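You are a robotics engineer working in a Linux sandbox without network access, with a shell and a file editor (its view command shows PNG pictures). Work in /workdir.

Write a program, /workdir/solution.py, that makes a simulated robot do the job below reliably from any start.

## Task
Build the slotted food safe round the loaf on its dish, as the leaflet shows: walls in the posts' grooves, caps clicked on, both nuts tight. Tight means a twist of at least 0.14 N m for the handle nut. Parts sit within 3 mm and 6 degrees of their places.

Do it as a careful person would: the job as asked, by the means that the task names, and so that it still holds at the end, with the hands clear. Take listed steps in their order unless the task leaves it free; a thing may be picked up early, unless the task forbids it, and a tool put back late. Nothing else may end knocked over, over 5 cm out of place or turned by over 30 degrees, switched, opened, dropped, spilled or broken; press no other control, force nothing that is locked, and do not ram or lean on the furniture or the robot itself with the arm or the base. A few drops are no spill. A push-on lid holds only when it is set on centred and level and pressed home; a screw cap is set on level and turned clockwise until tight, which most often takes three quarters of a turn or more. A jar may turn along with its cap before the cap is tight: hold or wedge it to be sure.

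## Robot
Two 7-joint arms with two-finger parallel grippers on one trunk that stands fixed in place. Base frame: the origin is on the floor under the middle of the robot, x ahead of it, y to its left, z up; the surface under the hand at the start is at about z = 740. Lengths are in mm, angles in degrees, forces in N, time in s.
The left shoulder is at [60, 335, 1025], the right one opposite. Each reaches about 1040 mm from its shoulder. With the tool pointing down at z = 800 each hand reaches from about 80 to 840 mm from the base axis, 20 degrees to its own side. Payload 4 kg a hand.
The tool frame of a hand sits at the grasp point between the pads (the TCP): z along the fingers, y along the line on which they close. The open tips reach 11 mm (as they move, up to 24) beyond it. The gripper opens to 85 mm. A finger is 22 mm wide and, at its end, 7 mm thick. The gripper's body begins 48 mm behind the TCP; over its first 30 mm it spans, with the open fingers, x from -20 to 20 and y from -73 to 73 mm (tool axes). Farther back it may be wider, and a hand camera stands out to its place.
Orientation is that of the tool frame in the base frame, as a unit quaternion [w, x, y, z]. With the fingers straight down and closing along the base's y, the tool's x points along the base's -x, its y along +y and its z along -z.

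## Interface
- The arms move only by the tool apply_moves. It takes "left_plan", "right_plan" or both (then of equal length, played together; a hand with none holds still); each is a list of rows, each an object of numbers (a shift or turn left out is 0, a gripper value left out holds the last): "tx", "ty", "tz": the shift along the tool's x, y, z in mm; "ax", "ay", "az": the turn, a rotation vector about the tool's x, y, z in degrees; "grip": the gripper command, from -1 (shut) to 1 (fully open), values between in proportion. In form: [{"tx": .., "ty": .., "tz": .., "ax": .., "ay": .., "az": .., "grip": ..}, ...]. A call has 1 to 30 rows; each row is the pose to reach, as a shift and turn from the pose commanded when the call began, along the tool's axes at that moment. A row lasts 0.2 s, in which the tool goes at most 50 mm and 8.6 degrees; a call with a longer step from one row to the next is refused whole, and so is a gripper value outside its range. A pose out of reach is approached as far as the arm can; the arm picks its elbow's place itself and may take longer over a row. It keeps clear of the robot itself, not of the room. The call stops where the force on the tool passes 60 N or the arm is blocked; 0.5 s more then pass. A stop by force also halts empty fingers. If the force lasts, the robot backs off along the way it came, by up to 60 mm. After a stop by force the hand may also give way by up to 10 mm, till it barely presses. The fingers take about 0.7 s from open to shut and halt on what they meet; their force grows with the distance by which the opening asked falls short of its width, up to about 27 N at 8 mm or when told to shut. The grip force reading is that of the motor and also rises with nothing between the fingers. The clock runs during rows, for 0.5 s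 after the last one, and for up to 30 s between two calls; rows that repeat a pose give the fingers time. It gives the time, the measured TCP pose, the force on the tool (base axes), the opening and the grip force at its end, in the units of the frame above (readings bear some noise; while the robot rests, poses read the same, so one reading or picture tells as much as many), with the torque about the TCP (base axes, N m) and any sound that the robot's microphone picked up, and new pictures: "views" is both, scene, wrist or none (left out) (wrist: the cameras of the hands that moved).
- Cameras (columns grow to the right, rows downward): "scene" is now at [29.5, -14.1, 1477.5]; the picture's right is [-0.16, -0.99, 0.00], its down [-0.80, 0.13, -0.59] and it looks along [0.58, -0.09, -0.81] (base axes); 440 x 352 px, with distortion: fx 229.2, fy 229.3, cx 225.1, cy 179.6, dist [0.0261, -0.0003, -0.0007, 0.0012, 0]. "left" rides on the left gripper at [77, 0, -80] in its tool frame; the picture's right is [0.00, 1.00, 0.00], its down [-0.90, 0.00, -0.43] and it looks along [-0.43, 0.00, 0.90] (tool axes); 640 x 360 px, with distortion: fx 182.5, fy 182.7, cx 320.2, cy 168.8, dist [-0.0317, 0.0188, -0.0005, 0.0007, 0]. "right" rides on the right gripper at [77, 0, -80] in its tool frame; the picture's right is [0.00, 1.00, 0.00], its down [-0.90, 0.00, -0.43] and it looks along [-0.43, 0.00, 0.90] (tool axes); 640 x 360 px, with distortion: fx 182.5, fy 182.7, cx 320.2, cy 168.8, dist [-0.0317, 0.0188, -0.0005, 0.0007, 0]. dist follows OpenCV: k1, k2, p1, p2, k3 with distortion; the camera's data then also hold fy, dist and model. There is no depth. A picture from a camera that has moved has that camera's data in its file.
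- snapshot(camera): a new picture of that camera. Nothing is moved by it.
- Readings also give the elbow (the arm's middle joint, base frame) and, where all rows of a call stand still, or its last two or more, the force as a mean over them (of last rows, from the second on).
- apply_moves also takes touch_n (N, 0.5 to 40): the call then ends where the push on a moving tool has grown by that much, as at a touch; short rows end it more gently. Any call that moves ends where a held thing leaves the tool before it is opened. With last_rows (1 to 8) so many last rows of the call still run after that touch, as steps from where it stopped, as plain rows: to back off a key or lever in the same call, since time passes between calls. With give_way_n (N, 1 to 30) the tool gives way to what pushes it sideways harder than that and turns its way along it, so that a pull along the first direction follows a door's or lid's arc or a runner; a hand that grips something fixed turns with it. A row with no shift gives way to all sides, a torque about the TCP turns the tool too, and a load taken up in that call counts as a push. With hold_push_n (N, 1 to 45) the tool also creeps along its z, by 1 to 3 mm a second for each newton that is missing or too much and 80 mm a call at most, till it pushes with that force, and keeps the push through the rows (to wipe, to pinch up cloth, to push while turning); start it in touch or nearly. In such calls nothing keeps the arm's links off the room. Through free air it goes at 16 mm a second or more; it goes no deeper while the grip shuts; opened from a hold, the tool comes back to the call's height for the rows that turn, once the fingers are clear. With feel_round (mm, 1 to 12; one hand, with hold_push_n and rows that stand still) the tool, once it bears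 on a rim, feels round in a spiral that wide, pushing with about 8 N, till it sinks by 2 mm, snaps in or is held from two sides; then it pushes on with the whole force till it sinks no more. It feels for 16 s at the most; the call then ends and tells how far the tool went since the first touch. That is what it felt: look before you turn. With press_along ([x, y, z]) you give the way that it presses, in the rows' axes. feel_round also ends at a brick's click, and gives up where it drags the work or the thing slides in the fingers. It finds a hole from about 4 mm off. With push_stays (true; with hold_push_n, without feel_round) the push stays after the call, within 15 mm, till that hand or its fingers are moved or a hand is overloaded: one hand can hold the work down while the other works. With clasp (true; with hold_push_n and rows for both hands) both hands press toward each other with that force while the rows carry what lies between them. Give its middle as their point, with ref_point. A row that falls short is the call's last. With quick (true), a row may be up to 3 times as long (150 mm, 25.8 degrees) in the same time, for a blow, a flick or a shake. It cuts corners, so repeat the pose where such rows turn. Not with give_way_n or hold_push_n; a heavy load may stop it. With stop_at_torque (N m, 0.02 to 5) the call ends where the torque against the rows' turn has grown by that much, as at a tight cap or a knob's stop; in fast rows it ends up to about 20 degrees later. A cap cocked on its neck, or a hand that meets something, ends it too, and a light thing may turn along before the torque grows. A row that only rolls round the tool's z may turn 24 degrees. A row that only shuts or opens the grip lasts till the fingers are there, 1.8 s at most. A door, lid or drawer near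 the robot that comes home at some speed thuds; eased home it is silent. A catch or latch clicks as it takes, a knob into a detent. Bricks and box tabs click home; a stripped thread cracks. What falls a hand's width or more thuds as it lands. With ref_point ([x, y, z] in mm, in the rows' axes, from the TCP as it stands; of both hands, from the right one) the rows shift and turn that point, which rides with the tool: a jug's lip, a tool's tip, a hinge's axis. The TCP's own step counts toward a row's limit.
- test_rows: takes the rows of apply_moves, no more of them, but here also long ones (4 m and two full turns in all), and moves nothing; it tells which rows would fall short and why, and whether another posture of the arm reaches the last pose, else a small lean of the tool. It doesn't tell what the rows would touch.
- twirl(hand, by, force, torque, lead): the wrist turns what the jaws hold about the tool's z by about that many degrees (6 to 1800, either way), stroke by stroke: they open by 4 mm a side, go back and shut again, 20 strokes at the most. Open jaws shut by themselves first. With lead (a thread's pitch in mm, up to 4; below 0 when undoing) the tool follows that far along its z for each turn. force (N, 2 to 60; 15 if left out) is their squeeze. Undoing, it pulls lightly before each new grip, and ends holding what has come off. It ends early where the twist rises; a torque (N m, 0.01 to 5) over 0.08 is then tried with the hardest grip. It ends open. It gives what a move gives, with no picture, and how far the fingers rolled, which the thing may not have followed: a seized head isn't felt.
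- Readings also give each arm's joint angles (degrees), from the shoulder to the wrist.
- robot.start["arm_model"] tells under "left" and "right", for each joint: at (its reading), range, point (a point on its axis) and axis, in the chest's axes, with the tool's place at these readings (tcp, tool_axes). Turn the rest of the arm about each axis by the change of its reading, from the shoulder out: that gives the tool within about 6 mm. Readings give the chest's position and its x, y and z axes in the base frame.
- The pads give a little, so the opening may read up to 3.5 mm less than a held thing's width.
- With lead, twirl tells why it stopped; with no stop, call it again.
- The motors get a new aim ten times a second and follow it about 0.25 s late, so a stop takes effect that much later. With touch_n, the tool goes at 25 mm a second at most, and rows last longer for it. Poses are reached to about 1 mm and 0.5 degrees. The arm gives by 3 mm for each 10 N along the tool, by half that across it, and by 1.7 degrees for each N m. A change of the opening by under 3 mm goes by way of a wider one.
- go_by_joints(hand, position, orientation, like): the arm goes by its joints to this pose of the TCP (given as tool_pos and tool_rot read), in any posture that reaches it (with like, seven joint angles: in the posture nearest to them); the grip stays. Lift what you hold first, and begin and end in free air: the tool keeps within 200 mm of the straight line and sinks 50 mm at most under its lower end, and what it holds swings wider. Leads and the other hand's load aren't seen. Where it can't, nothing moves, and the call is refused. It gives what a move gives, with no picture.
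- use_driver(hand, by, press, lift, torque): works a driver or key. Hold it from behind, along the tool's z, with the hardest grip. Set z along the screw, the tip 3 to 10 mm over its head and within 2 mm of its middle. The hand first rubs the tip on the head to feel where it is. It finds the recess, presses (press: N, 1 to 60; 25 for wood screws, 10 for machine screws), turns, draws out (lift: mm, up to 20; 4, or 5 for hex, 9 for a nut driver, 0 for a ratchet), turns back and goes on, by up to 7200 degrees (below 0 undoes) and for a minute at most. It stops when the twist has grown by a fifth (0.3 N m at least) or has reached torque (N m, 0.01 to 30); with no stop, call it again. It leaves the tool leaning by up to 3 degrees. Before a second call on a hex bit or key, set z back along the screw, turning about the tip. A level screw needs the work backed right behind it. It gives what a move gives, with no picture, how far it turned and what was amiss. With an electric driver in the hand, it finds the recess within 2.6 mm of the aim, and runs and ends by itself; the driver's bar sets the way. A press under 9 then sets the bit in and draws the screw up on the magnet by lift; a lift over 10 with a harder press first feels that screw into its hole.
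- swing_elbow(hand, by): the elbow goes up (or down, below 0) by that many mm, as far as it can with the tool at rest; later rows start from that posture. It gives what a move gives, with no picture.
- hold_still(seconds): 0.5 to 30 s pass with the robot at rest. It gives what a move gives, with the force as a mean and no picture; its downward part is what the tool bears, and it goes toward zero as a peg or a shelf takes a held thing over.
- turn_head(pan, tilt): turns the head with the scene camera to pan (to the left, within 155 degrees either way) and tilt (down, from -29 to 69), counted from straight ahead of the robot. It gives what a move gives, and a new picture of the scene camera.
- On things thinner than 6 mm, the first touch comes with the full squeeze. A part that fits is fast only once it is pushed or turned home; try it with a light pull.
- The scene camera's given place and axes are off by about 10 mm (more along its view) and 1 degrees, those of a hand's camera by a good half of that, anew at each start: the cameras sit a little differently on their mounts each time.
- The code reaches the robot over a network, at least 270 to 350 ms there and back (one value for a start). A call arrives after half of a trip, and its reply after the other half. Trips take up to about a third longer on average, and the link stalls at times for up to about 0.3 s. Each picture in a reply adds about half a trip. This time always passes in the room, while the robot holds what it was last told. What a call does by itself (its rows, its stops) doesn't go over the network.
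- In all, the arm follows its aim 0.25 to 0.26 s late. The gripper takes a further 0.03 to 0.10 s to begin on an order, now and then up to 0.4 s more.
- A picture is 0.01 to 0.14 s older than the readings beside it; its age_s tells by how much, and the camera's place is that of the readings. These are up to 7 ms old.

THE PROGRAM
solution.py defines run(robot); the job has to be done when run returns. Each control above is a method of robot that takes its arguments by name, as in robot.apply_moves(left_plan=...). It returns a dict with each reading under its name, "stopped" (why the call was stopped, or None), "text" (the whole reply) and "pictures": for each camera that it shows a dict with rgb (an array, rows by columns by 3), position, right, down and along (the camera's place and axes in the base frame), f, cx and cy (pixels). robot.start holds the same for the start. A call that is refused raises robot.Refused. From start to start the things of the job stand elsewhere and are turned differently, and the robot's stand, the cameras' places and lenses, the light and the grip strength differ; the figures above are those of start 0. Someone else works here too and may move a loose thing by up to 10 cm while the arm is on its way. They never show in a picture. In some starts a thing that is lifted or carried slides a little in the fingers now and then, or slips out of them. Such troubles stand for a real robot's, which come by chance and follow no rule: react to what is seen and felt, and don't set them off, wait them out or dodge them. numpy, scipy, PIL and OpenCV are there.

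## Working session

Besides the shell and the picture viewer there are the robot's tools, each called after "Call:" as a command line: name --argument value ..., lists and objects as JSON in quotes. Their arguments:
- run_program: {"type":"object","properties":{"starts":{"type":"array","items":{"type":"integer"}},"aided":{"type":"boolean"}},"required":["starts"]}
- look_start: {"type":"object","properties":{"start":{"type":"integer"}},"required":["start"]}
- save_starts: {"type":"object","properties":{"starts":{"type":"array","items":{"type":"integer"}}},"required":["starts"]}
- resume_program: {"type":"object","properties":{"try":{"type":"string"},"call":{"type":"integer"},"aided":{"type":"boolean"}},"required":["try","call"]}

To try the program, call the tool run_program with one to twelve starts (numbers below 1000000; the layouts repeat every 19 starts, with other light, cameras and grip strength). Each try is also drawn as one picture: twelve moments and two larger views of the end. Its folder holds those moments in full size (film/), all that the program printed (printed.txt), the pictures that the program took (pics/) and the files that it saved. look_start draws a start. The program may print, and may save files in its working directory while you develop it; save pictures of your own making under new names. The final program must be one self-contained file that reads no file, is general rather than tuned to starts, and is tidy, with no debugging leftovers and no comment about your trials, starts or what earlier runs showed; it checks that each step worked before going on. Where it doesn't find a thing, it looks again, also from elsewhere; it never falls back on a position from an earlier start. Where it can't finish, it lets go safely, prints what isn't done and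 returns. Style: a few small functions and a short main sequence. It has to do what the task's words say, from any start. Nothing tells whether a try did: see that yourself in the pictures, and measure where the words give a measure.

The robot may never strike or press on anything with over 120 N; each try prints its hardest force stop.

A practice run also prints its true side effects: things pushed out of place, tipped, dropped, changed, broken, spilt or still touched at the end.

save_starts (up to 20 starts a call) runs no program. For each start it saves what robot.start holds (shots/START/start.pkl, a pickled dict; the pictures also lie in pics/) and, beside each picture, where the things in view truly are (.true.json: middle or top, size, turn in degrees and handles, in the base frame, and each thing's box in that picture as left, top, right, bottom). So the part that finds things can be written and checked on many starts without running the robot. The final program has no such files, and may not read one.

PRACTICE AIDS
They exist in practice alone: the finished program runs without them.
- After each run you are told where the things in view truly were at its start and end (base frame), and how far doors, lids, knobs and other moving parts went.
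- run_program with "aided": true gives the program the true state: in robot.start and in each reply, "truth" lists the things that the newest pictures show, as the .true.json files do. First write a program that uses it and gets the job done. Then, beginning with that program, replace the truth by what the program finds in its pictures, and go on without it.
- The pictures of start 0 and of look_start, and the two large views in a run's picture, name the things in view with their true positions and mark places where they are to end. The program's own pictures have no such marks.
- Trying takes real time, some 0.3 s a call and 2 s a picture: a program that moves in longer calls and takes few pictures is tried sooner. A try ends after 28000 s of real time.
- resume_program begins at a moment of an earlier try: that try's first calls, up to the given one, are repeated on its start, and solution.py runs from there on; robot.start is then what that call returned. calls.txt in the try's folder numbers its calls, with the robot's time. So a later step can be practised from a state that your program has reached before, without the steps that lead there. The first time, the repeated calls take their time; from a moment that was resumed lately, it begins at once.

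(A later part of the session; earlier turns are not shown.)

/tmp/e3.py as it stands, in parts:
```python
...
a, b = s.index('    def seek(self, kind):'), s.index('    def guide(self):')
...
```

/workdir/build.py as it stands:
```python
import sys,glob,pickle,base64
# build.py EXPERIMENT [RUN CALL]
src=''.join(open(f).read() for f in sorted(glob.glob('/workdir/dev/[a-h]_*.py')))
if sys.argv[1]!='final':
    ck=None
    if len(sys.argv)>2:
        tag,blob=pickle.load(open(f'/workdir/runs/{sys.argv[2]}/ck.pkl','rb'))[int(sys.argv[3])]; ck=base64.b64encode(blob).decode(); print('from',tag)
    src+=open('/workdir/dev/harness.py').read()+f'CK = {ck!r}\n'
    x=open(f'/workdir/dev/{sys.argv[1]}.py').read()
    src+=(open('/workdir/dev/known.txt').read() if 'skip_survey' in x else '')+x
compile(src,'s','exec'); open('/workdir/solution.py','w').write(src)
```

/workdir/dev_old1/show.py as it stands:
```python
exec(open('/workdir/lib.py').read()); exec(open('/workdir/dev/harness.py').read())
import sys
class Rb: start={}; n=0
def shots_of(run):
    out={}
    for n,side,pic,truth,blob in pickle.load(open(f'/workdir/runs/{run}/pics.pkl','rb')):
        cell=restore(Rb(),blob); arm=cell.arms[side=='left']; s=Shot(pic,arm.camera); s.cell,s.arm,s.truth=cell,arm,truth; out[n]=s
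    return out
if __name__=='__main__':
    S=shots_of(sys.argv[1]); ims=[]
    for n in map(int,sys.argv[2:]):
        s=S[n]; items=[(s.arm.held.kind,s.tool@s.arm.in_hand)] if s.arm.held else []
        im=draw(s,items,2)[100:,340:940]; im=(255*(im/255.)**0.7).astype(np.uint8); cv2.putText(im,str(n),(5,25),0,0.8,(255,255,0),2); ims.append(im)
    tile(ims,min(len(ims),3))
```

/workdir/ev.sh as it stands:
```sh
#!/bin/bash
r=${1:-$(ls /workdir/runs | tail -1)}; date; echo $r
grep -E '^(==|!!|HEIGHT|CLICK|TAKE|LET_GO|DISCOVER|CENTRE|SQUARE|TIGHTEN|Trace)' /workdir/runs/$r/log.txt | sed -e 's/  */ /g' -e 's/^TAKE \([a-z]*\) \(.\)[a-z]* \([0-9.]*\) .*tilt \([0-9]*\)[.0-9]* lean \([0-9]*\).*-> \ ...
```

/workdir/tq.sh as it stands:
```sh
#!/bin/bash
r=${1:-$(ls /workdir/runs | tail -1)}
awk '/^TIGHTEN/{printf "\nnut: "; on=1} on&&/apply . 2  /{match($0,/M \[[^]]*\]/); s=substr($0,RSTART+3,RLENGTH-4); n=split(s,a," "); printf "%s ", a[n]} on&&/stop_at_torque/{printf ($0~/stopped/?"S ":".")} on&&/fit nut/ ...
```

```bash
cd /workdir && grep -v '^  File\|^    [a-z~^]' runs/039_start136/log.txt | cut -c1-230 | head -70
```

```text
CENTRE [ -0.  -0.  16.   0.   0. 180.]
SIGHT loaf right 1.00 [521.8 -69.4 766. ]
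#66 t162 apply r 10  [521.  -70.2 848. ] F [ 0.1 -0.1 -0.3] M [-0.01  0.    0.02] op 70.50 0.00  e [-1.  -0.5 -0.3] 0.2
#67 look right
#68 t166 apply r 10  [521.2 -69.3 848.5] F [-0.8 -0.6 -0.2] M [-0.02  0.01 -0.02] op 70.50 0.00  e [-0.8  0.4  0.2] 0.2
#69 look right
   fit loaf share 0.81 561 shift [-0.2  1.3  0.2] turn [-0.3 -0.1  0. ] at [521.6 -68.1 766.2] yaw -90.01
   VS loaf [-0.5  0.   0.2 -0.   0.   0. ] base None
   fit base share 0.97 472 shift [ 0.2 -0.   0. ] turn [0. 0. 0.] at [522.  -69.4 750. ] yaw 89.99
   fit dish share 0.80 250 shift [ 0.1 -1.5 -0.2] turn [ 0.   0.  -0.2] at [522.1 -70.9 761.8] yaw 89.79
TAKE loaf right 0.88 grip 0.00 [521.5 -68.  766.2] tilt 0.00 lean 0.00 ->  [ -1.  -0.  16.   0.   0. 180.] lean 0.00
#70 t170 apply r 10 {'touch_n': 6} [522.1 -68.1 804. ] F [0.1 0.8 0.3] M [0.03 0.   0.01] op 70.50 0.00  e [0.4 0.2 0.4] 0.2
#71 t171 apply r 1  [522. -68. 804.] F [ 0.2  0.6 -0.1] M [ 0.    0.05 -0.04] op 52.00 19.20  e [0.3 0.3 0.4] 0.2
#72 t173 apply r 3  [521.9 -68.1 808.4] F [-0.1 -0.4 -1.1] M [-0.01 -0.01  0.  ] op 52.00 19.30  e [ 0.2  0.2 -0.2] 0.2
#73 t174 apply r 3  [521.7 -69.1 842.7] F [-1.1 -0.2 -1.2] M [ 0.02  0.02 -0.03] op 52.00 19.20  e [-0.  -0.8 -0.9] 0.2
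SET_DOWN [522.1 -70.1 766. ]
#74 t176 apply r 5  [523.2 -71.5 833.3] F [ 0.2 -0.8 -1.5] M [-0.01  0.01 -0.02] op 52.00 19.30  e [ 1.  -1.3 -0.5] 0.2
#75 t178 apply r 2 {'touch_n': 3} [522.  -71.1 823.5] F [-0.4  0.1 -1.2] M [0.01 0.01 0.02] op 52.00 19.10  e [-0.2 -0.9 -0.3] 0.2
#76 t181 apply r 13 {'touch_n': 6} [522.1 -70.  803.9] F [ 0.  -0.1  0.1] M [ 0.   -0.01 -0.02] op 52.00 19.00 stopped in row 12 (right hand): TOUCH e [-0.1  0.2 -0. ] 0.2
#77 t183 apply r 4  [520.7 -70.3 847.6] F [ 0.2 -0.5  0.2] M [ 0.   -0.01  0.02] op 70.40 0.10  e [-1.5 -0.1 -1.3] 0.2
SIGHT loaf right 0.92 [522.1 -70.1 766. ]
#78 t186 apply r 10  [522.1 -70.1 847.8] F [ 0.  -0.3 -0.6] M [-0.03  0.   -0.02] op 70.40 0.10  e [-0.1  0.3 -0.6] 0.3
#79 look right
#80 t190 apply r 10  [521.9 -69.9 847.4] F [ 0.4 -0.2 -1. ] M [-0.03  0.01  0.  ] op 70.40 0.00  e [-0.3  0.6 -1.1] 0.2
#81 look right
   fit loaf share 0.74 549 shift [-0.3  0.4  0.2] turn [-0.   0.4 -0.1] at [521.7 -69.8 766.2] yaw -90.08
   VS loaf [-0.1  0.2  0.2 -0.1  0.   0. ] base None
   fit base share 0.97 471 shift [-0.4  0.  -0. ] turn [ 0.  0. -0.] at [521.6 -69.4 750. ] yaw 89.98
   fit dish share 0.81 250 shift [ 0.4 -0.  -0.4] turn [0.  0.  0.1] at [522.1 -70.9 761.4] yaw 89.91
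   VS loaf [-0.1  0.2  0.2 -0.1  0.   0. ] base None
== CK 81 centre wall 42 cpu 2
TRUTH [('cake dish', [522.0, -71.0, 770.0]), ('carrot cake loaf', [522.0, -70.0, 786.0])]
TAKE loaf right 0.74 grip 0.00 [521.9 -69.8 766.2] tilt 0.00 lean 0.00 ->  [  3.   2.  16.   0.   0. 180.] lean 0.00
#82 t194 apply r 10 {'touch_n': 6} [521.6 -70.9 802.3] F [ 0.7 -0.4 -0.6] M [0.02 0.   0.  ] op 70.40 0.00  e [-0.4 -0.8 -1.4] 0.2
#83 t195 apply r 1  [521.7 -70.6 803. ] F [-0.2  0.3  0.3] M [ 0.01 -0.05  0.01] op 51.90 20.30  e [-0.3 -0.5 -0.7] 0.2
#84 t197 apply r 3  [521.8 -70.7 806.9] F [ 0.9  0.  -0.7] M [ 0.    0.03 -0.02] op 51.90 19.90  e [-0.2 -0.6 -1.8] 0.2
#85 t199 apply r 3  [522.8 -68.6 843.5] F [-0.2  0.3 -0.7] M [ 0.   -0.01  0.04] op 48.30 0.00 stopped in row 3 (right hand): the held thing left the tool; the commanded pose is now the measured one e [0. 0. 0.] 0.0
!! TROUBLE in take the loaf slipped out of the fingers
Traceback (most recent call last):
<run_path>.Trouble: the loaf slipped out of the fingers

== CK 85 end wall 55 cpu 2
```

```bash
cd /workdir && grep -B2 'slipped out' runs/0[1-3]*/log.txt | grep -E 'TROUBLE|#' | sed -e 's/F \[.*op/op/' -e 's/runs.//' -e 's/.log.txt//' | cut -c1-150; OMP_NUM_THREADS=1 timeout 200 python3 dev/fake.py 32; python3 build.py x5
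```

```text
019_start120-#188 t467 apply r 3  [369.5 266.7 868.3] op 2.60 17.80  e [-1.5 -1.4 -5.6] 0.3
019_start120-#189 t470 apply r 17  [513.2  96.8 968.8] opped in row 10 (right hand): the held thing left the tool; the commanded pose is now the measu
019_start120:!! TROUBLE in put the wall slipped out of the fingers
022_start120-#279 t690 apply l 30  [605.5 330.3 824.9] opped in row 18 (left hand): the held thing left the tool; the commanded pose is now the measur
022_start120:!! TROUBLE in set_down the nut slipped out of the fingers
032_start135-#120 t281 apply r 18  [386.3 -87.  893.9] opped in row 18 (right hand): the held thing left the tool; the commanded pose is now the measu
032_start135:!! TROUBLE in set_down the post slipped out of the fingers
032_start135-#335 t999 apply l 3  [396.6 -68.7 880.9] op 20.00 27.20  e [ 0.7 -1.2 -1.5] 0.7 JOINTS [-104.  -59. -107.   79.  -59.   90.  -25.] model 
032_start135-#336 t1005 apply l 29  [385.1 -72.4 975.8] opped in row 26 (left hand): the held thing left the tool; the commanded pose is now the measu
032_start135:!! TROUBLE in put the post slipped out of the fingers
033_start154-#56 t148 apply r 3  [ 376.4 -431.   792.1] op 51.80 14.90  e [ 0.1 -0.   0.4] 0.1
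033_start154-#57 t149 apply r 3  [ 376.7 -431.9  827. ] op 47.90 0.10  e [ 0.4 -0.9  0.3] 0.3
033_start154:!! TROUBLE in take the loaf slipped out of the fingers
033_start154-#276 t676 apply r 3  [ 597.6 -414.8  785.5] op 13.80 24.50  e [-0.1  0.4 -0.2] 0.2
033_start154-#277 t677 apply r 3  [ 597.6 -414.2  821.3] op 0.00 2.00  e [-0.1  1.   0.6] 0.2
033_start154:!! TROUBLE in take the roof slipped out of the fingers
039_start136-#84 t197 apply r 3  [521.8 -70.7 806.9] op 51.90 19.90  e [-0.2 -0.6 -1.8] 0.2
039_start136-#85 t199 apply r 3  [522.8 -68.6 843.5] opped in row 3 (right hand): the held thing left the tool; the commanded pose is now the measured
039_start136:!! TROUBLE in take the loaf slipped out of the fingers
t 812.7000000000007 calls 350 pics 78 cpu 21.245768385
```

Call:
run_program --starts '[133,134,142,144]'

```text
start 133: the program ran to its end; ended at 1128 s after 425 calls; force stops 0; side effects: none; picture: runs/040_start133/film.png
truly, at the start (base frame, mm): cake dish middle [427.0, -325.0, 758.0], turned 8.0 degrees; carrot cake loaf middle [422.0, -490.0, 770.0], turned -82.0 degrees; corner post middle [437.0, -70.0, 792.0], turned -90.0 degrees; corner post middle [437.0, -128.0, 792.0], turned -180.0 degrees; corner post middle [437.0, -186.0, 792.0], turned 90.0 degrees; corner post middle [437.0, -244.0, 792.0], turned 0.0 degrees; slotted wall middle [419.0, 170.0, 792.0], turned -90.0 degrees; slotted wall middle [464.0, 170.0, 792.0], turned -90.0 degrees; slotted wall middle [509.0, 170.0, 792.0], turned -90.0 degrees; slotted wall middle [554.0, 170.0, 792.0], turned -90.0 degrees; slotted roof middle [637.0, -405.0, 761.0], turned -87.0 degrees; bow handle middle [626.0, 277.0, 773.0], turned 49.0 degrees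; rod cap middle [596.0, -39.0, 758.0], turned 55.0 degrees; rod cap middle [482.0, 57.0, 758.0], turned 16.0 degrees; rod cap middle [591.0, 174.0, 758.0], turned 60.0 degrees; rod cap middle [710.0, -36.0, 758.0], turned 142.0 degrees
truly, at the end (base frame, mm): cake dish middle [620.0, -168.0, 770.0], turned 89.0 degrees; carrot cake loaf middle [621.0, -170.0, 786.0], turned -91.0 degrees; corner post middle [546.0, -91.0, 804.0], turned -91.0 degrees; corner post middle [543.0, -241.0, 804.0], turned 0.0 degrees; corner post middle [697.0, -95.0, 804.0], turned 177.0 degrees; slotted wall middle [622.0, -93.0, 804.0], turned 179.0 degrees; slotted wall middle [544.0, -167.0, 804.0], turned -91.0 degrees; slotted roof middle [620.0, -168.0, 858.0], turned -92.0 degrees; bow handle middle [620.0, -169.0, 877.0], turned 88.0 degrees; rod cap middle [547.0, -91.0, 859.0], turned 68.0 degrees; rod cap middle [544.0, -241.0, 859.0], turned 133.0 degrees; rod cap middle [697.0, -95.0, 859.0], turned -159.0 degrees; handle nut middle [618.0, -230.0, 863.0], turned 93.0 degrees; handle nut middle [622.0, -106.0, 863.0], turned 76.0 degrees
Trouble: the cap has slid in the fingers

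start 134: the program ran to its end; ended at 1105 s after 423 calls; force stops 0; side effects: none; picture: runs/040_start134/film.png
truly, at the start (base frame, mm): cake dish middle [337.0, -253.0, 758.0], turned 154.0 degrees; carrot cake loaf middle [283.0, -446.0, 770.0], turned -83.0 degrees; corner post middle [337.0, 30.0, 792.0], turned -90.0 degrees; corner post middle [337.0, -28.0, 792.0], turned -180.0 degrees; corner post middle [337.0, -86.0, 792.0], turned 90.0 degrees; corner post middle [337.0, -144.0, 792.0], turned 0.0 degrees; slotted wall middle [319.0, 270.0, 792.0], turned -90.0 degrees; slotted wall middle [364.0, 270.0, 792.0], turned -90.0 degrees; slotted wall middle [409.0, 270.0, 792.0], turned -90.0 degrees; slotted wall middle [454.0, 270.0, 792.0], turned -90.0 degrees; slotted roof middle [537.0, -305.0, 761.0], turned -87.0 degrees; bow handle middle [633.0, 372.0, 773.0], turned -178.0 degrees; rod cap middle [488.0, 144.0, 758.0], turned 169.0 degrees; rod cap middle [617.0, 53.0, 758.0], turned 158.0 degrees; rod cap middle [692.0, 319.0, 748.0], turned 68.0 degrees; rod cap middle [421.0, 387.0, 748.0], turned 170.0 degrees
truly, at the end (base frame, mm): cake dish middle [523.0, -68.0, 770.0], turned 91.0 degrees; carrot cake loaf middle [523.0, -67.0, 786.0], turned 91.0 degrees; corner post middle [447.0, 6.0, 804.0], turned -89.0 degrees; corner post middle [599.0, -142.0, 804.0], turned 90.0 degrees; corner post middle [449.0, -144.0, 804.0], turned 2.0 degrees; corner post middle [597.0, 8.0, 804.0], turned -180.0 degrees; slotted wall middle [598.0, -67.0, 804.0], turned -89.0 degrees; slotted wall middle [448.0, -68.0, 804.0], turned 91.0 degrees; slotted wall middle [524.0, -143.0, 804.0], turned -179.0 degrees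; slotted roof middle [522.0, -68.0, 858.0], turned -89.0 degrees; bow handle middle [522.0, -69.0, 877.0], turned -89.0 degrees; rod cap middle [599.0, -142.0, 859.0], turned 169.0 degrees; rod cap middle [449.0, -144.0, 859.0], turned 151.0 degrees; handle nut middle [522.0, -6.0, 863.0], turned 6.0 degrees; handle nut middle [523.0, -130.0, 863.0], turned -152.0 degrees
Trouble: the nut slipped out of the fingers

start 142: the program ran to its end; ended at 1140 s after 426 calls; force stops 0; side effects: none; picture: runs/040_start142/film.png
truly, at the start (base frame, mm): cake dish middle [295.0, -225.0, 758.0], turned -164.0 degrees; carrot cake loaf middle [305.0, -486.0, 770.0], turned 168.0 degrees; corner post middle [287.0, 30.0, 792.0], turned -90.0 degrees; corner post middle [287.0, -28.0, 792.0], turned 180.0 degrees; corner post middle [287.0, -86.0, 792.0], turned 90.0 degrees; corner post middle [287.0, -144.0, 792.0], turned 0.0 degrees; slotted wall middle [269.0, 270.0, 792.0], turned -90.0 degrees; slotted wall middle [314.0, 270.0, 792.0], turned -90.0 degrees; slotted wall middle [359.0, 270.0, 792.0], turned -90.0 degrees; slotted wall middle [404.0, 270.0, 792.0], turned -90.0 degrees; slotted roof middle [490.0, -354.0, 761.0], turned 107.0 degrees; bow handle middle [484.0, 52.0, 776.0], turned 175.0 degrees; rod cap middle [521.0, 341.0, 758.0], turned 71.0 degrees; rod cap middle [442.0, 267.0, 758.0], turned -153.0 degrees; rod cap middle [304.0, 79.0, 758.0], turned 44.0 degrees; rod cap middle [649.0, 276.0, 748.0], turned 106.0 degrees
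truly, at the end (base frame, mm): cake dish middle [474.0, -70.0, 770.0], turned -89.0 degrees; carrot cake loaf middle [475.0, -69.0, 786.0], turned -89.0 degrees; corner post middle [399.0, 6.0, 804.0], turned -88.0 degrees; corner post middle [549.0, 8.0, 804.0], turned -180.0 degrees; corner post middle [549.0, -143.0, 804.0], turned 88.0 degrees; corner post middle [399.0, -144.0, 804.0], turned 0.0 degrees; slotted wall middle [549.0, -68.0, 804.0], turned -90.0 degrees; slotted wall middle [474.0, -143.0, 804.0], turned -180.0 degrees; slotted wall middle [474.0, 8.0, 804.0], turned -180.0 degrees; slotted wall middle [400.0, -69.0, 804.0], turned -90.0 degrees; slotted roof middle [473.0, -69.0, 858.0], turned 90.0 degrees; bow handle middle [473.0, -70.0, 877.0], turned 90.0 degrees; rod cap middle [548.0, 7.0, 859.0], turned 72.0 degrees; rod cap middle [398.0, 6.0, 859.0], turned -122.0 degrees; rod cap middle [549.0, -143.0, 859.0], turned 45.0 degrees; rod cap middle [399.0, -144.0, 859.0], turned 105.0 degrees
Trouble: the fingers missed the nut
Trouble: the nut is not where it was seen

start 144: the program ran to its end; ended at 1098 s after 415 calls; force stops 0; side effects: none; picture: runs/040_start144/film.png
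truly, at the start (base frame, mm): cake dish middle [306.0, -282.0, 758.0], turned -83.0 degrees; carrot cake loaf middle [314.0, -521.0, 768.0], turned 106.0 degrees; corner post middle [337.0, 30.0, 792.0], turned -90.0 degrees; corner post middle [337.0, -28.0, 792.0], turned -180.0 degrees; corner post middle [337.0, -86.0, 792.0], turned 90.0 degrees; corner post middle [337.0, -144.0, 792.0], turned 0.0 degrees; slotted wall middle [319.0, 270.0, 792.0], turned -90.0 degrees; slotted wall middle [364.0, 270.0, 792.0], turned -90.0 degrees; slotted wall middle [409.0, 270.0, 792.0], turned -90.0 degrees; slotted wall middle [454.0, 270.0, 792.0], turned -90.0 degrees; slotted roof middle [483.0, -418.0, 761.0], turned 107.0 degrees; bow handle middle [575.0, 205.0, 776.0], turned -85.0 degrees; rod cap middle [695.0, 266.0, 748.0], turned 102.0 degrees; rod cap middle [490.0, 150.0, 758.0], turned 101.0 degrees; rod cap middle [525.0, 168.0, 758.0], turned 11.0 degrees; rod cap middle [591.0, 308.0, 758.0], turned 134.0 degrees
truly, at the end (base frame, mm): cake dish middle [522.0, -65.0, 770.0], turned -89.0 degrees; carrot cake loaf middle [523.0, -66.0, 786.0], turned 91.0 degrees; corner post middle [445.0, 8.0, 804.0], turned -89.0 degrees; corner post middle [598.0, -140.0, 804.0], turned 91.0 degrees; corner post middle [447.0, -142.0, 804.0], turned 1.0 degrees; slotted wall middle [520.0, 9.0, 804.0], turned -179.0 degrees; slotted wall middle [447.0, -67.0, 804.0], turned 91.0 degrees; slotted wall middle [523.0, -141.0, 804.0], turned 1.0 degrees; slotted wall middle [598.0, -66.0, 804.0], turned -89.0 degrees; slotted roof middle [521.0, -66.0, 858.0], turned 90.0 degrees; bow handle middle [521.0, -67.0, 877.0], turned -90.0 degrees; rod cap middle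 [448.0, -142.0, 859.0], turned 73.0 degrees; rod cap middle [598.0, -140.0, 859.0], turned 101.0 degrees; rod cap middle [445.0, 8.0, 859.0], turned 12.0 degrees; rod cap middle [595.0, 10.0, 859.0], turned 149.0 degrees; handle nut middle [522.0, -128.0, 863.0], turned 167.0 degrees
Trouble: the fingers missed the cap
Trouble: the cap is not where it was seen
```

```bash
cd /workdir && for r in 040_start133 040_start134 040_start142 040_start144; do ./ev.sh $r | grep -v SQUARE | tr '\n' ';' | sed -e 's/ #[0-9]* w[0-9]*;/;/g' -e 's/CLICK True/C/g' -e 's/  */ /g'; ./tq.sh $r; done; cat > endpic.py <<'EOF'
import cv2,numpy as np,glob,sys
ims=[]
for r in sys.argv[1:]:
    fs=sorted(glob.glob(f'/workdir/runs/{r}/pics/*_[lr]*.png')); a=np.ascontiguousarray(cv2.imread(fs[-1])[::-1,::-1][60:,120:520])
    b=cv2.imread(sorted(glob.glob(f'/workdir/runs/{r}/film/*'))[-1]); b=cv2.imread(f'/workdir/runs/{r}/film.png')[400:600,995:1245]
    im=np.hstack([a,cv2.resize(b,(375,300),interpolation=cv2.INTER_CUBIC)]); cv2.putText(im,r[4:],(5,22),0,.7,(0,255,255),2); ims.append(im)
if len(ims)%2: ims.append(ims[0]*0)
cv2.imwrite('/workdir/v/a.png',np.vstack([np.hstack(ims[i:i+2]) for i in range(0,len(ims),2)]))
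EOF
python3 endpic.py 040_start133 040_start134 040_start142 040_start144
```

```text
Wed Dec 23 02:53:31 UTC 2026;040_start133;dish r c0.98 t0 l10>10 h-0.70; loaf r c1.21 t0 l10>10 h-0.44; CENTRE [ 0. 0. 16. 0. 0. -0.]; post r c0.19 t0 l0>0 h2.65; post r c0.41 t0 l0>0 h-0.49; post r c0.51 t0 l10>10 h-0.15; post r c0.62 t0 l10>10 h0.25; wall r c0.06 t2 l2>0 h0.27; wall r c0.35 t2 l2>0 h0.00; wall r c0.32 t2 l10>10 h-1.84; wall r c0.72 t2 l20>20 h0.55; roof r c0.00 t0 l0>0 h-0.08; cap r c1.39 t0 l0>0 h-0.10 C; cap l c1.43 t0 l0>0 !! TROUBLE in aim the cap has slid in the fingers LET_GO cap l c5.34 t90 l32>40 STOP; cap l c2.06 t0 l12>12 h-0.27 C; cap r c1.30 t0 l0>0 h-0.10 C; cap l c3.16 t0 l24>24 h-1.10 C; handle l c0.95 t5 l29>24 h-0.65; nut l c1.09 t0 l24>24 h-2.53; nut r c0.84 t0 l12>12 h-0.15; TIGHTEN [ 62. 0. 113. 0. 0. 180.]; TIGHTEN [-62. 0. 113. 0. 0. 0.];; ;
nut: at [ 621.9 -107.4  862.5] ..........S 0.1 0.18 0.23 0.31 -0.01 at [ 621.2 -106.5  856.7] 
nut: at [ 619.  -230.2  862.6] ..........S 0.13 0.15 0.27 0.25 0.02 at [ 617.9 -230.5  856.7] 
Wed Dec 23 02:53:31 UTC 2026;040_start134;dish l c0.49 t0 l0>0 h-0.40; loaf r c1.94 t0 l30>30 h0.15; CENTRE [ 0. -0. 16. 0. 0. -0.]; post r c0.20 t0 l0>0 h-0.25; post r c0.44 t0 l10>10 h-0.05; post r c0.44 t0 l10>10 h-0.07; post r c0.58 t0 l10>10 h0.67; wall r c0.35 t2 l10>10 h-0.28; wall r c0.23 t2 l10>10 h-0.12; wall l c0.10 t2 l2>0 h0.17; wall l c0.42 t2 l10>10 h0.76; roof r c0.22 t0 l0>0 h0.08; cap r c1.21 t0 l0>0 h-0.11 C; cap l c1.23 t0 l0>0 h0.06 C; cap l c2.07 t0 l12>12 h0.77 C; cap l c3.58 t0 l24>24 h0.28 C; handle l c0.06 t6 l6>0 h-0.91; nut l c0.77 t0 l12>12 !! TROUBLE in put the nut slipped out of the fingers LET_GO DISCOVER nut 3 cpu 0 [678.3 191.1 746. ] tilt 0.00 yaw 38.10 nut l c0.30 t0 l0>0 h-1.34; nut l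 c0.99 t0 l12>12 h0.35; TIGHTEN [ 62. 0. 113. 0. 0. 0.]; TIGHTEN [-62. -0. 113. 0. 0. 180.];; ;
nut: at [ 523.1 -130.5  862.3] .........S 0.14 0.16 0.26 0.24 0. at [ 523.9 -130.2  856.5] 
nut: at [522.1  -6.3 862.4] ..........S 0.2 0.22 0.28 -0.01 at [521.4  -6.4 856.3] 
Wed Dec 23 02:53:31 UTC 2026;040_start142;dish l c0.50 t0 l0>0 h0.32; loaf r c1.49 t0 l20>20 h0.40; CENTRE [ 0. 0. 16. 0. 0. 0.]; post r c0.32 t0 l0>0 h-0.68; post r c0.43 t0 l10>10 h-0.34; post r c0.46 t0 l10>10 h-0.55; post l c0.18 t0 l0>0 h-0.25; wall l c0.26 t2 l10>10 h-0.68; wall r c0.05 t2 l2>0 h4.47; wall r c0.34 t2 l10>10 h1.32; wall r c0.38 t2 l2>0 h0.99; roof r c0.36 t0 l10>10 h0.19; cap r c1.45 t0 l0>0 h0.01 C; cap l c1.21 t0 l0>0 h0.03 C; cap l c1.57 t0 l0>0 h-0.05 C; cap l c2.05 t0 l12>12 h-0.15 C; handle r c2.28 t0 l30>30 h-0.20; nut r c1.35 t0 l24>24 !! TROUBLE in take the fingers missed the nut LET_GO !! TROUBLE in sight the nut is not where it was seen LET_GO DISCOVER nut 3 cpu 0 [450.7 418.5 746. ] tilt 0.00 yaw 171.43 nut l c0.77 t0 l12>12 h-0.20; nut l c2.45 t0 l12>12 h0.01; TIGHTEN [ 62. 0. 113. 0. 0. -0.]; TIGHTEN [-62. -0. 113. 0. 0. 0.];; ;
nut: at [ 474.3 -132.3  862.5] .........S 0.16 0.2 0.21 0.29 -0.02 at [ 474.5 -130.4  856. ] 
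nut: at [473.6  -6.7 862.7] .........S 0.14 0.15 0.16 0.22 0.29 0.02 at [473.3  -6.3 856.5] 
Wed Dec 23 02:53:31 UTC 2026;040_start144;dish l c0.51 t0 l0>0 h-0.58; loaf r c1.07 t9 l19>10 h-0.00; CENTRE [ -0. 0. 16. 0. 0. 180.]; post r c0.20 t0 l0>0 h0.69; post r c0.43 t0 l10>10 h0.03; post r c0.44 t0 l10>10 h0.00; post r c0.58 t0 l10>10 h0.69; wall r c0.34 t2 l10>10 h1.62; wall r c0.27 t2 l10>10 h1.05; wall r c0.47 t2 l20>20 h-0.89; wall r c0.44 t2 l20>20 h-0.59; roof r c0.25 t0 l10>10 h0.61; cap r c1.23 t0 l0>0 !! TROUBLE in take the fingers missed the cap LET_GO !! TROUBLE in sight the cap is not where it was seen LET_GO DISCOVER cap 3 cpu 0 [401.7 110.6 758. ] tilt 0.00 yaw 23.53 cap l c1.22 t0 l0>0 h-0.48 C; cap l c1.34 t0 l0>0 h-0.49 C; cap l c1.47 t0 l0>0 h-0.06 C; cap r c1.21 t0 l0>0 h0.17 C; handle l c0.00 t0 l0>0 h-1.05; nut l c0.30 t0 l0>0 h-0.31; nut l c0.74 t0 l0>0 h0.20; TIGHTEN [-62. 0. 113. 0. 0. 180.]; TIGHTEN [ 62. 0. 113. 0. 0. 180.];; ;
nut: at [521.4  -4.6 861.6] .........S 0.12 0.14 0.21 0.22 -0.02 at [521.9  -3.8 855.5] 
nut: at [ 523.2 -128.5  862.9] ..........S 0.16 0.19 0.17 0.24 0.29 0.01 at [ 522.  -127.9  856.2] 
```

View /workdir/v/a.png

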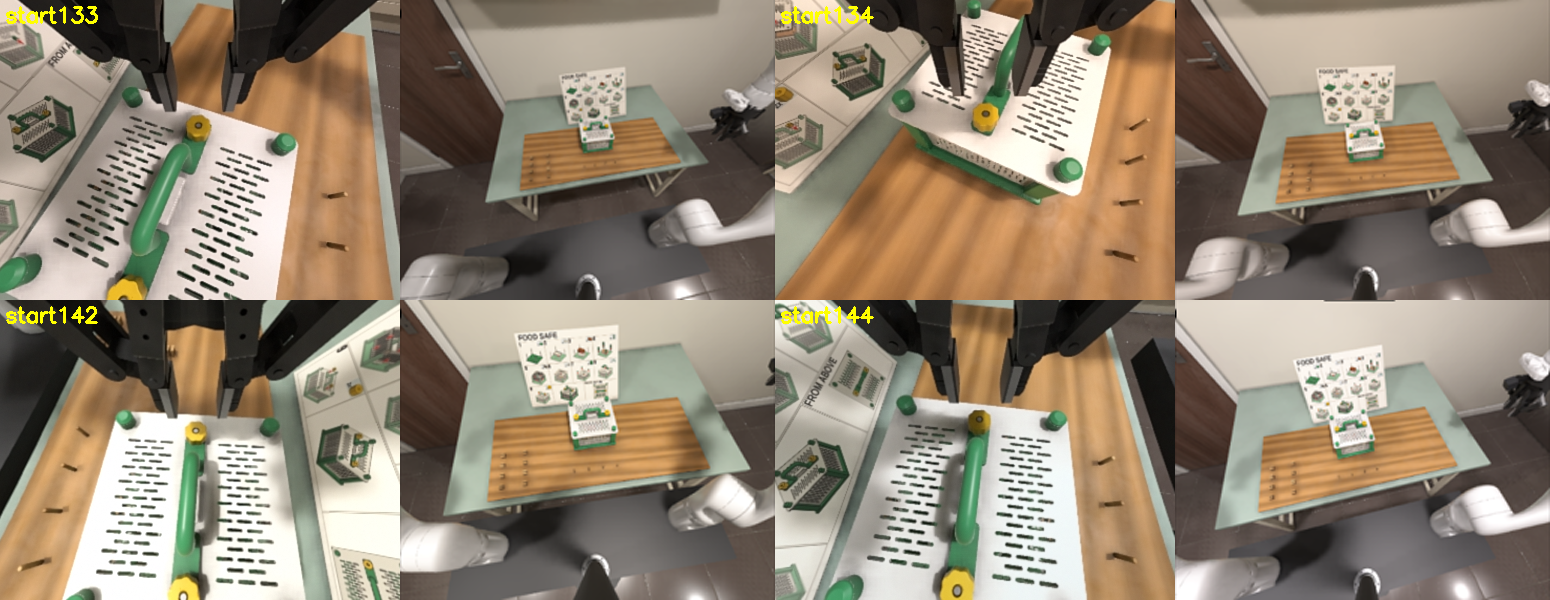

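```bash
cd /workdir && grep -B14 'TROUBLE in aim' runs/040_start133/log.txt | sed -e 's/ M \[[^]]*\]//' | cut -c1-170; echo; grep -B9 'TROUBLE in take' runs/040_start142/log.txt | sed -e 's/ M \[[^]]*\]//' | cut -c1-170;  echo; grep -B4 'TROUBLE in put' runs/040_start134/log.txt | sed -e 's/ M \[[^]]*\]//' | cut -c1-170; n=$(grep -B14 'TROUBLE in aim' runs/040_start133/log.txt | grep look | tail -1 | grep -o '[0-9]*'); OMP_NUM_THREADS=1 python3 dev/show.py 040_start133 $n
```

```text
   tumbled cap share 0.99 69 mid [590.6 174.4 757.8] was [590.1 174.8 758. ] tilt 0.00 yaw 0.00
TAKE cap left 1.43 grip 0.00 [590.6 174.4 750. ] tilt 0.00 lean 0.00 ->  [ 75.  75. 101.   0.   0.  90.] lean 0.00
#235 t537 apply l 5  [591.8 172.3 823.9] F [ 0.  -0.5  0. ] op 30.60 0.00  e [ 0.9 -1.9  0.8] 0.4
#236 t538 go_by l   [590.3 173.8 823.2] F [-0.7 -0.5 -0.1] op 30.60 0.00 
#237 t541 apply l 11 {'touch_n': 6} [591.8 174.3 778.1] F [-0.1  0.3  0.2] op 30.60 0.10  e [0.9 0.1 0. ] 0.4
#238 t542 apply l 1  [591.5 173.9 778.1] F [ 0.1 -0.4 -0.6] op 16.70 23.10  e [ 0.6 -0.3  0. ] 0.3
#239 t544 apply l 3  [591.4 174.  782.6] F [ 0.4 -0.3  0.7] op 16.70 22.50  e [ 0.5 -0.2 -0.5] 0.3
#240 t545 apply l 3  [590.9 174.2 818.7] F [ 0.4  0.2 -0.1] op 16.70 23.00  e [-0.   0.   0.6] 0.3
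#241 t548 apply l 13  [544.4 -94.9 906.2] F [ 0.2 -0.3 -0.1] op 14.70 16.10  e [-1.6  0.9  1.1] 0.2
#242 t550 go_by l   [545.5 -95.7 905. ] F [ 0.1  0.  -0.3] op 14.70 16.40 
#243 look left
   fit cap share 0.00 24 shift [ 0.  0. -0.] turn [-0.  0. -0.] at [544.2 -95.7 876.9] yaw -179.67
   fit cap share 0.00 24 shift [ 0.  0. -0.] turn [-0.  0. -0.] at [544.2 -95.7 876.9] yaw -179.67
   fit cap share 0.00 24 shift [ 0.  0. -0.] turn [-0.  0. -0.] at [544.2 -95.7 876.9] yaw -179.67
!! TROUBLE in aim the cap has slid in the fingers

#309 look right
#310 t732 apply r 10  [349.6 318.7 826. ] F [ 0.4 -0.2  0.1] op 33.30 0.10  e [-0.8 -0.5 -1. ] 0.2
#311 look right
   tumbled nut share 0.97 113 mid [381.  394.4 746.3] was [380.8 393.8 746. ] tilt 0.00 yaw 0.00
TAKE nut right 1.35 grip 0.78 [381.  394.4 740. ] tilt 0.00 lean 24.00 ->  [ 62.  -0. 113.   0.   0.  -0.] lean 24.00
#312 t736 apply r 6  [377.8 384.7 812.9] F [0.5 0.6 0.5] op 33.30 0.10  e [-2.9 -0.7  0.9] 0.3
#313 t737 go_by r   [380.8 385.3 811.7] F [-0.2  1.1  0.7] op 33.30 0.00 
#314 t740 apply r 10 {'touch_n': 6} [380.5 385.1 767.3] F [ 0.3 -0.3  0.5] op 33.30 0.10  e [-0.2 -0.3  0.3] 0.2
#315 t742 apply r 1  [380.6 385.1 767.4] F [ 0.3 -0.1  0.6] op 0.00 18.40  e [-0.1 -0.3  0.4] 0.2
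!! TROUBLE in take the fingers missed the nut

#315 t712 apply l 1  [733.5 267.7 768. ] F [-0.7 -0.3  0. ] op 21.60 28.50  e [-0.6 -0.3 -0.4] 0.1
#316 t713 apply l 3  [733.4 268.7 773. ] F [ 0.6 -0.3  0.6] op 21.60 29.30  e [-0.7  0.7 -0.4] 0.1
#317 t714 apply l 3  [734.9 267.7 807.6] F [ 0.   0.  -0.5] op 21.60 28.70  e [ 0.8 -0.3 -0.8] 0.3
#318 t718 apply l 17  [581.3  70.  952.9] F [-1.5 -4.8  0.1] op 0.00 20.90 stopped in row 12 (left hand): the held thing left the tool; the commanded pose is now the meas
!! TROUBLE in put the nut slipped out of the fingers
```

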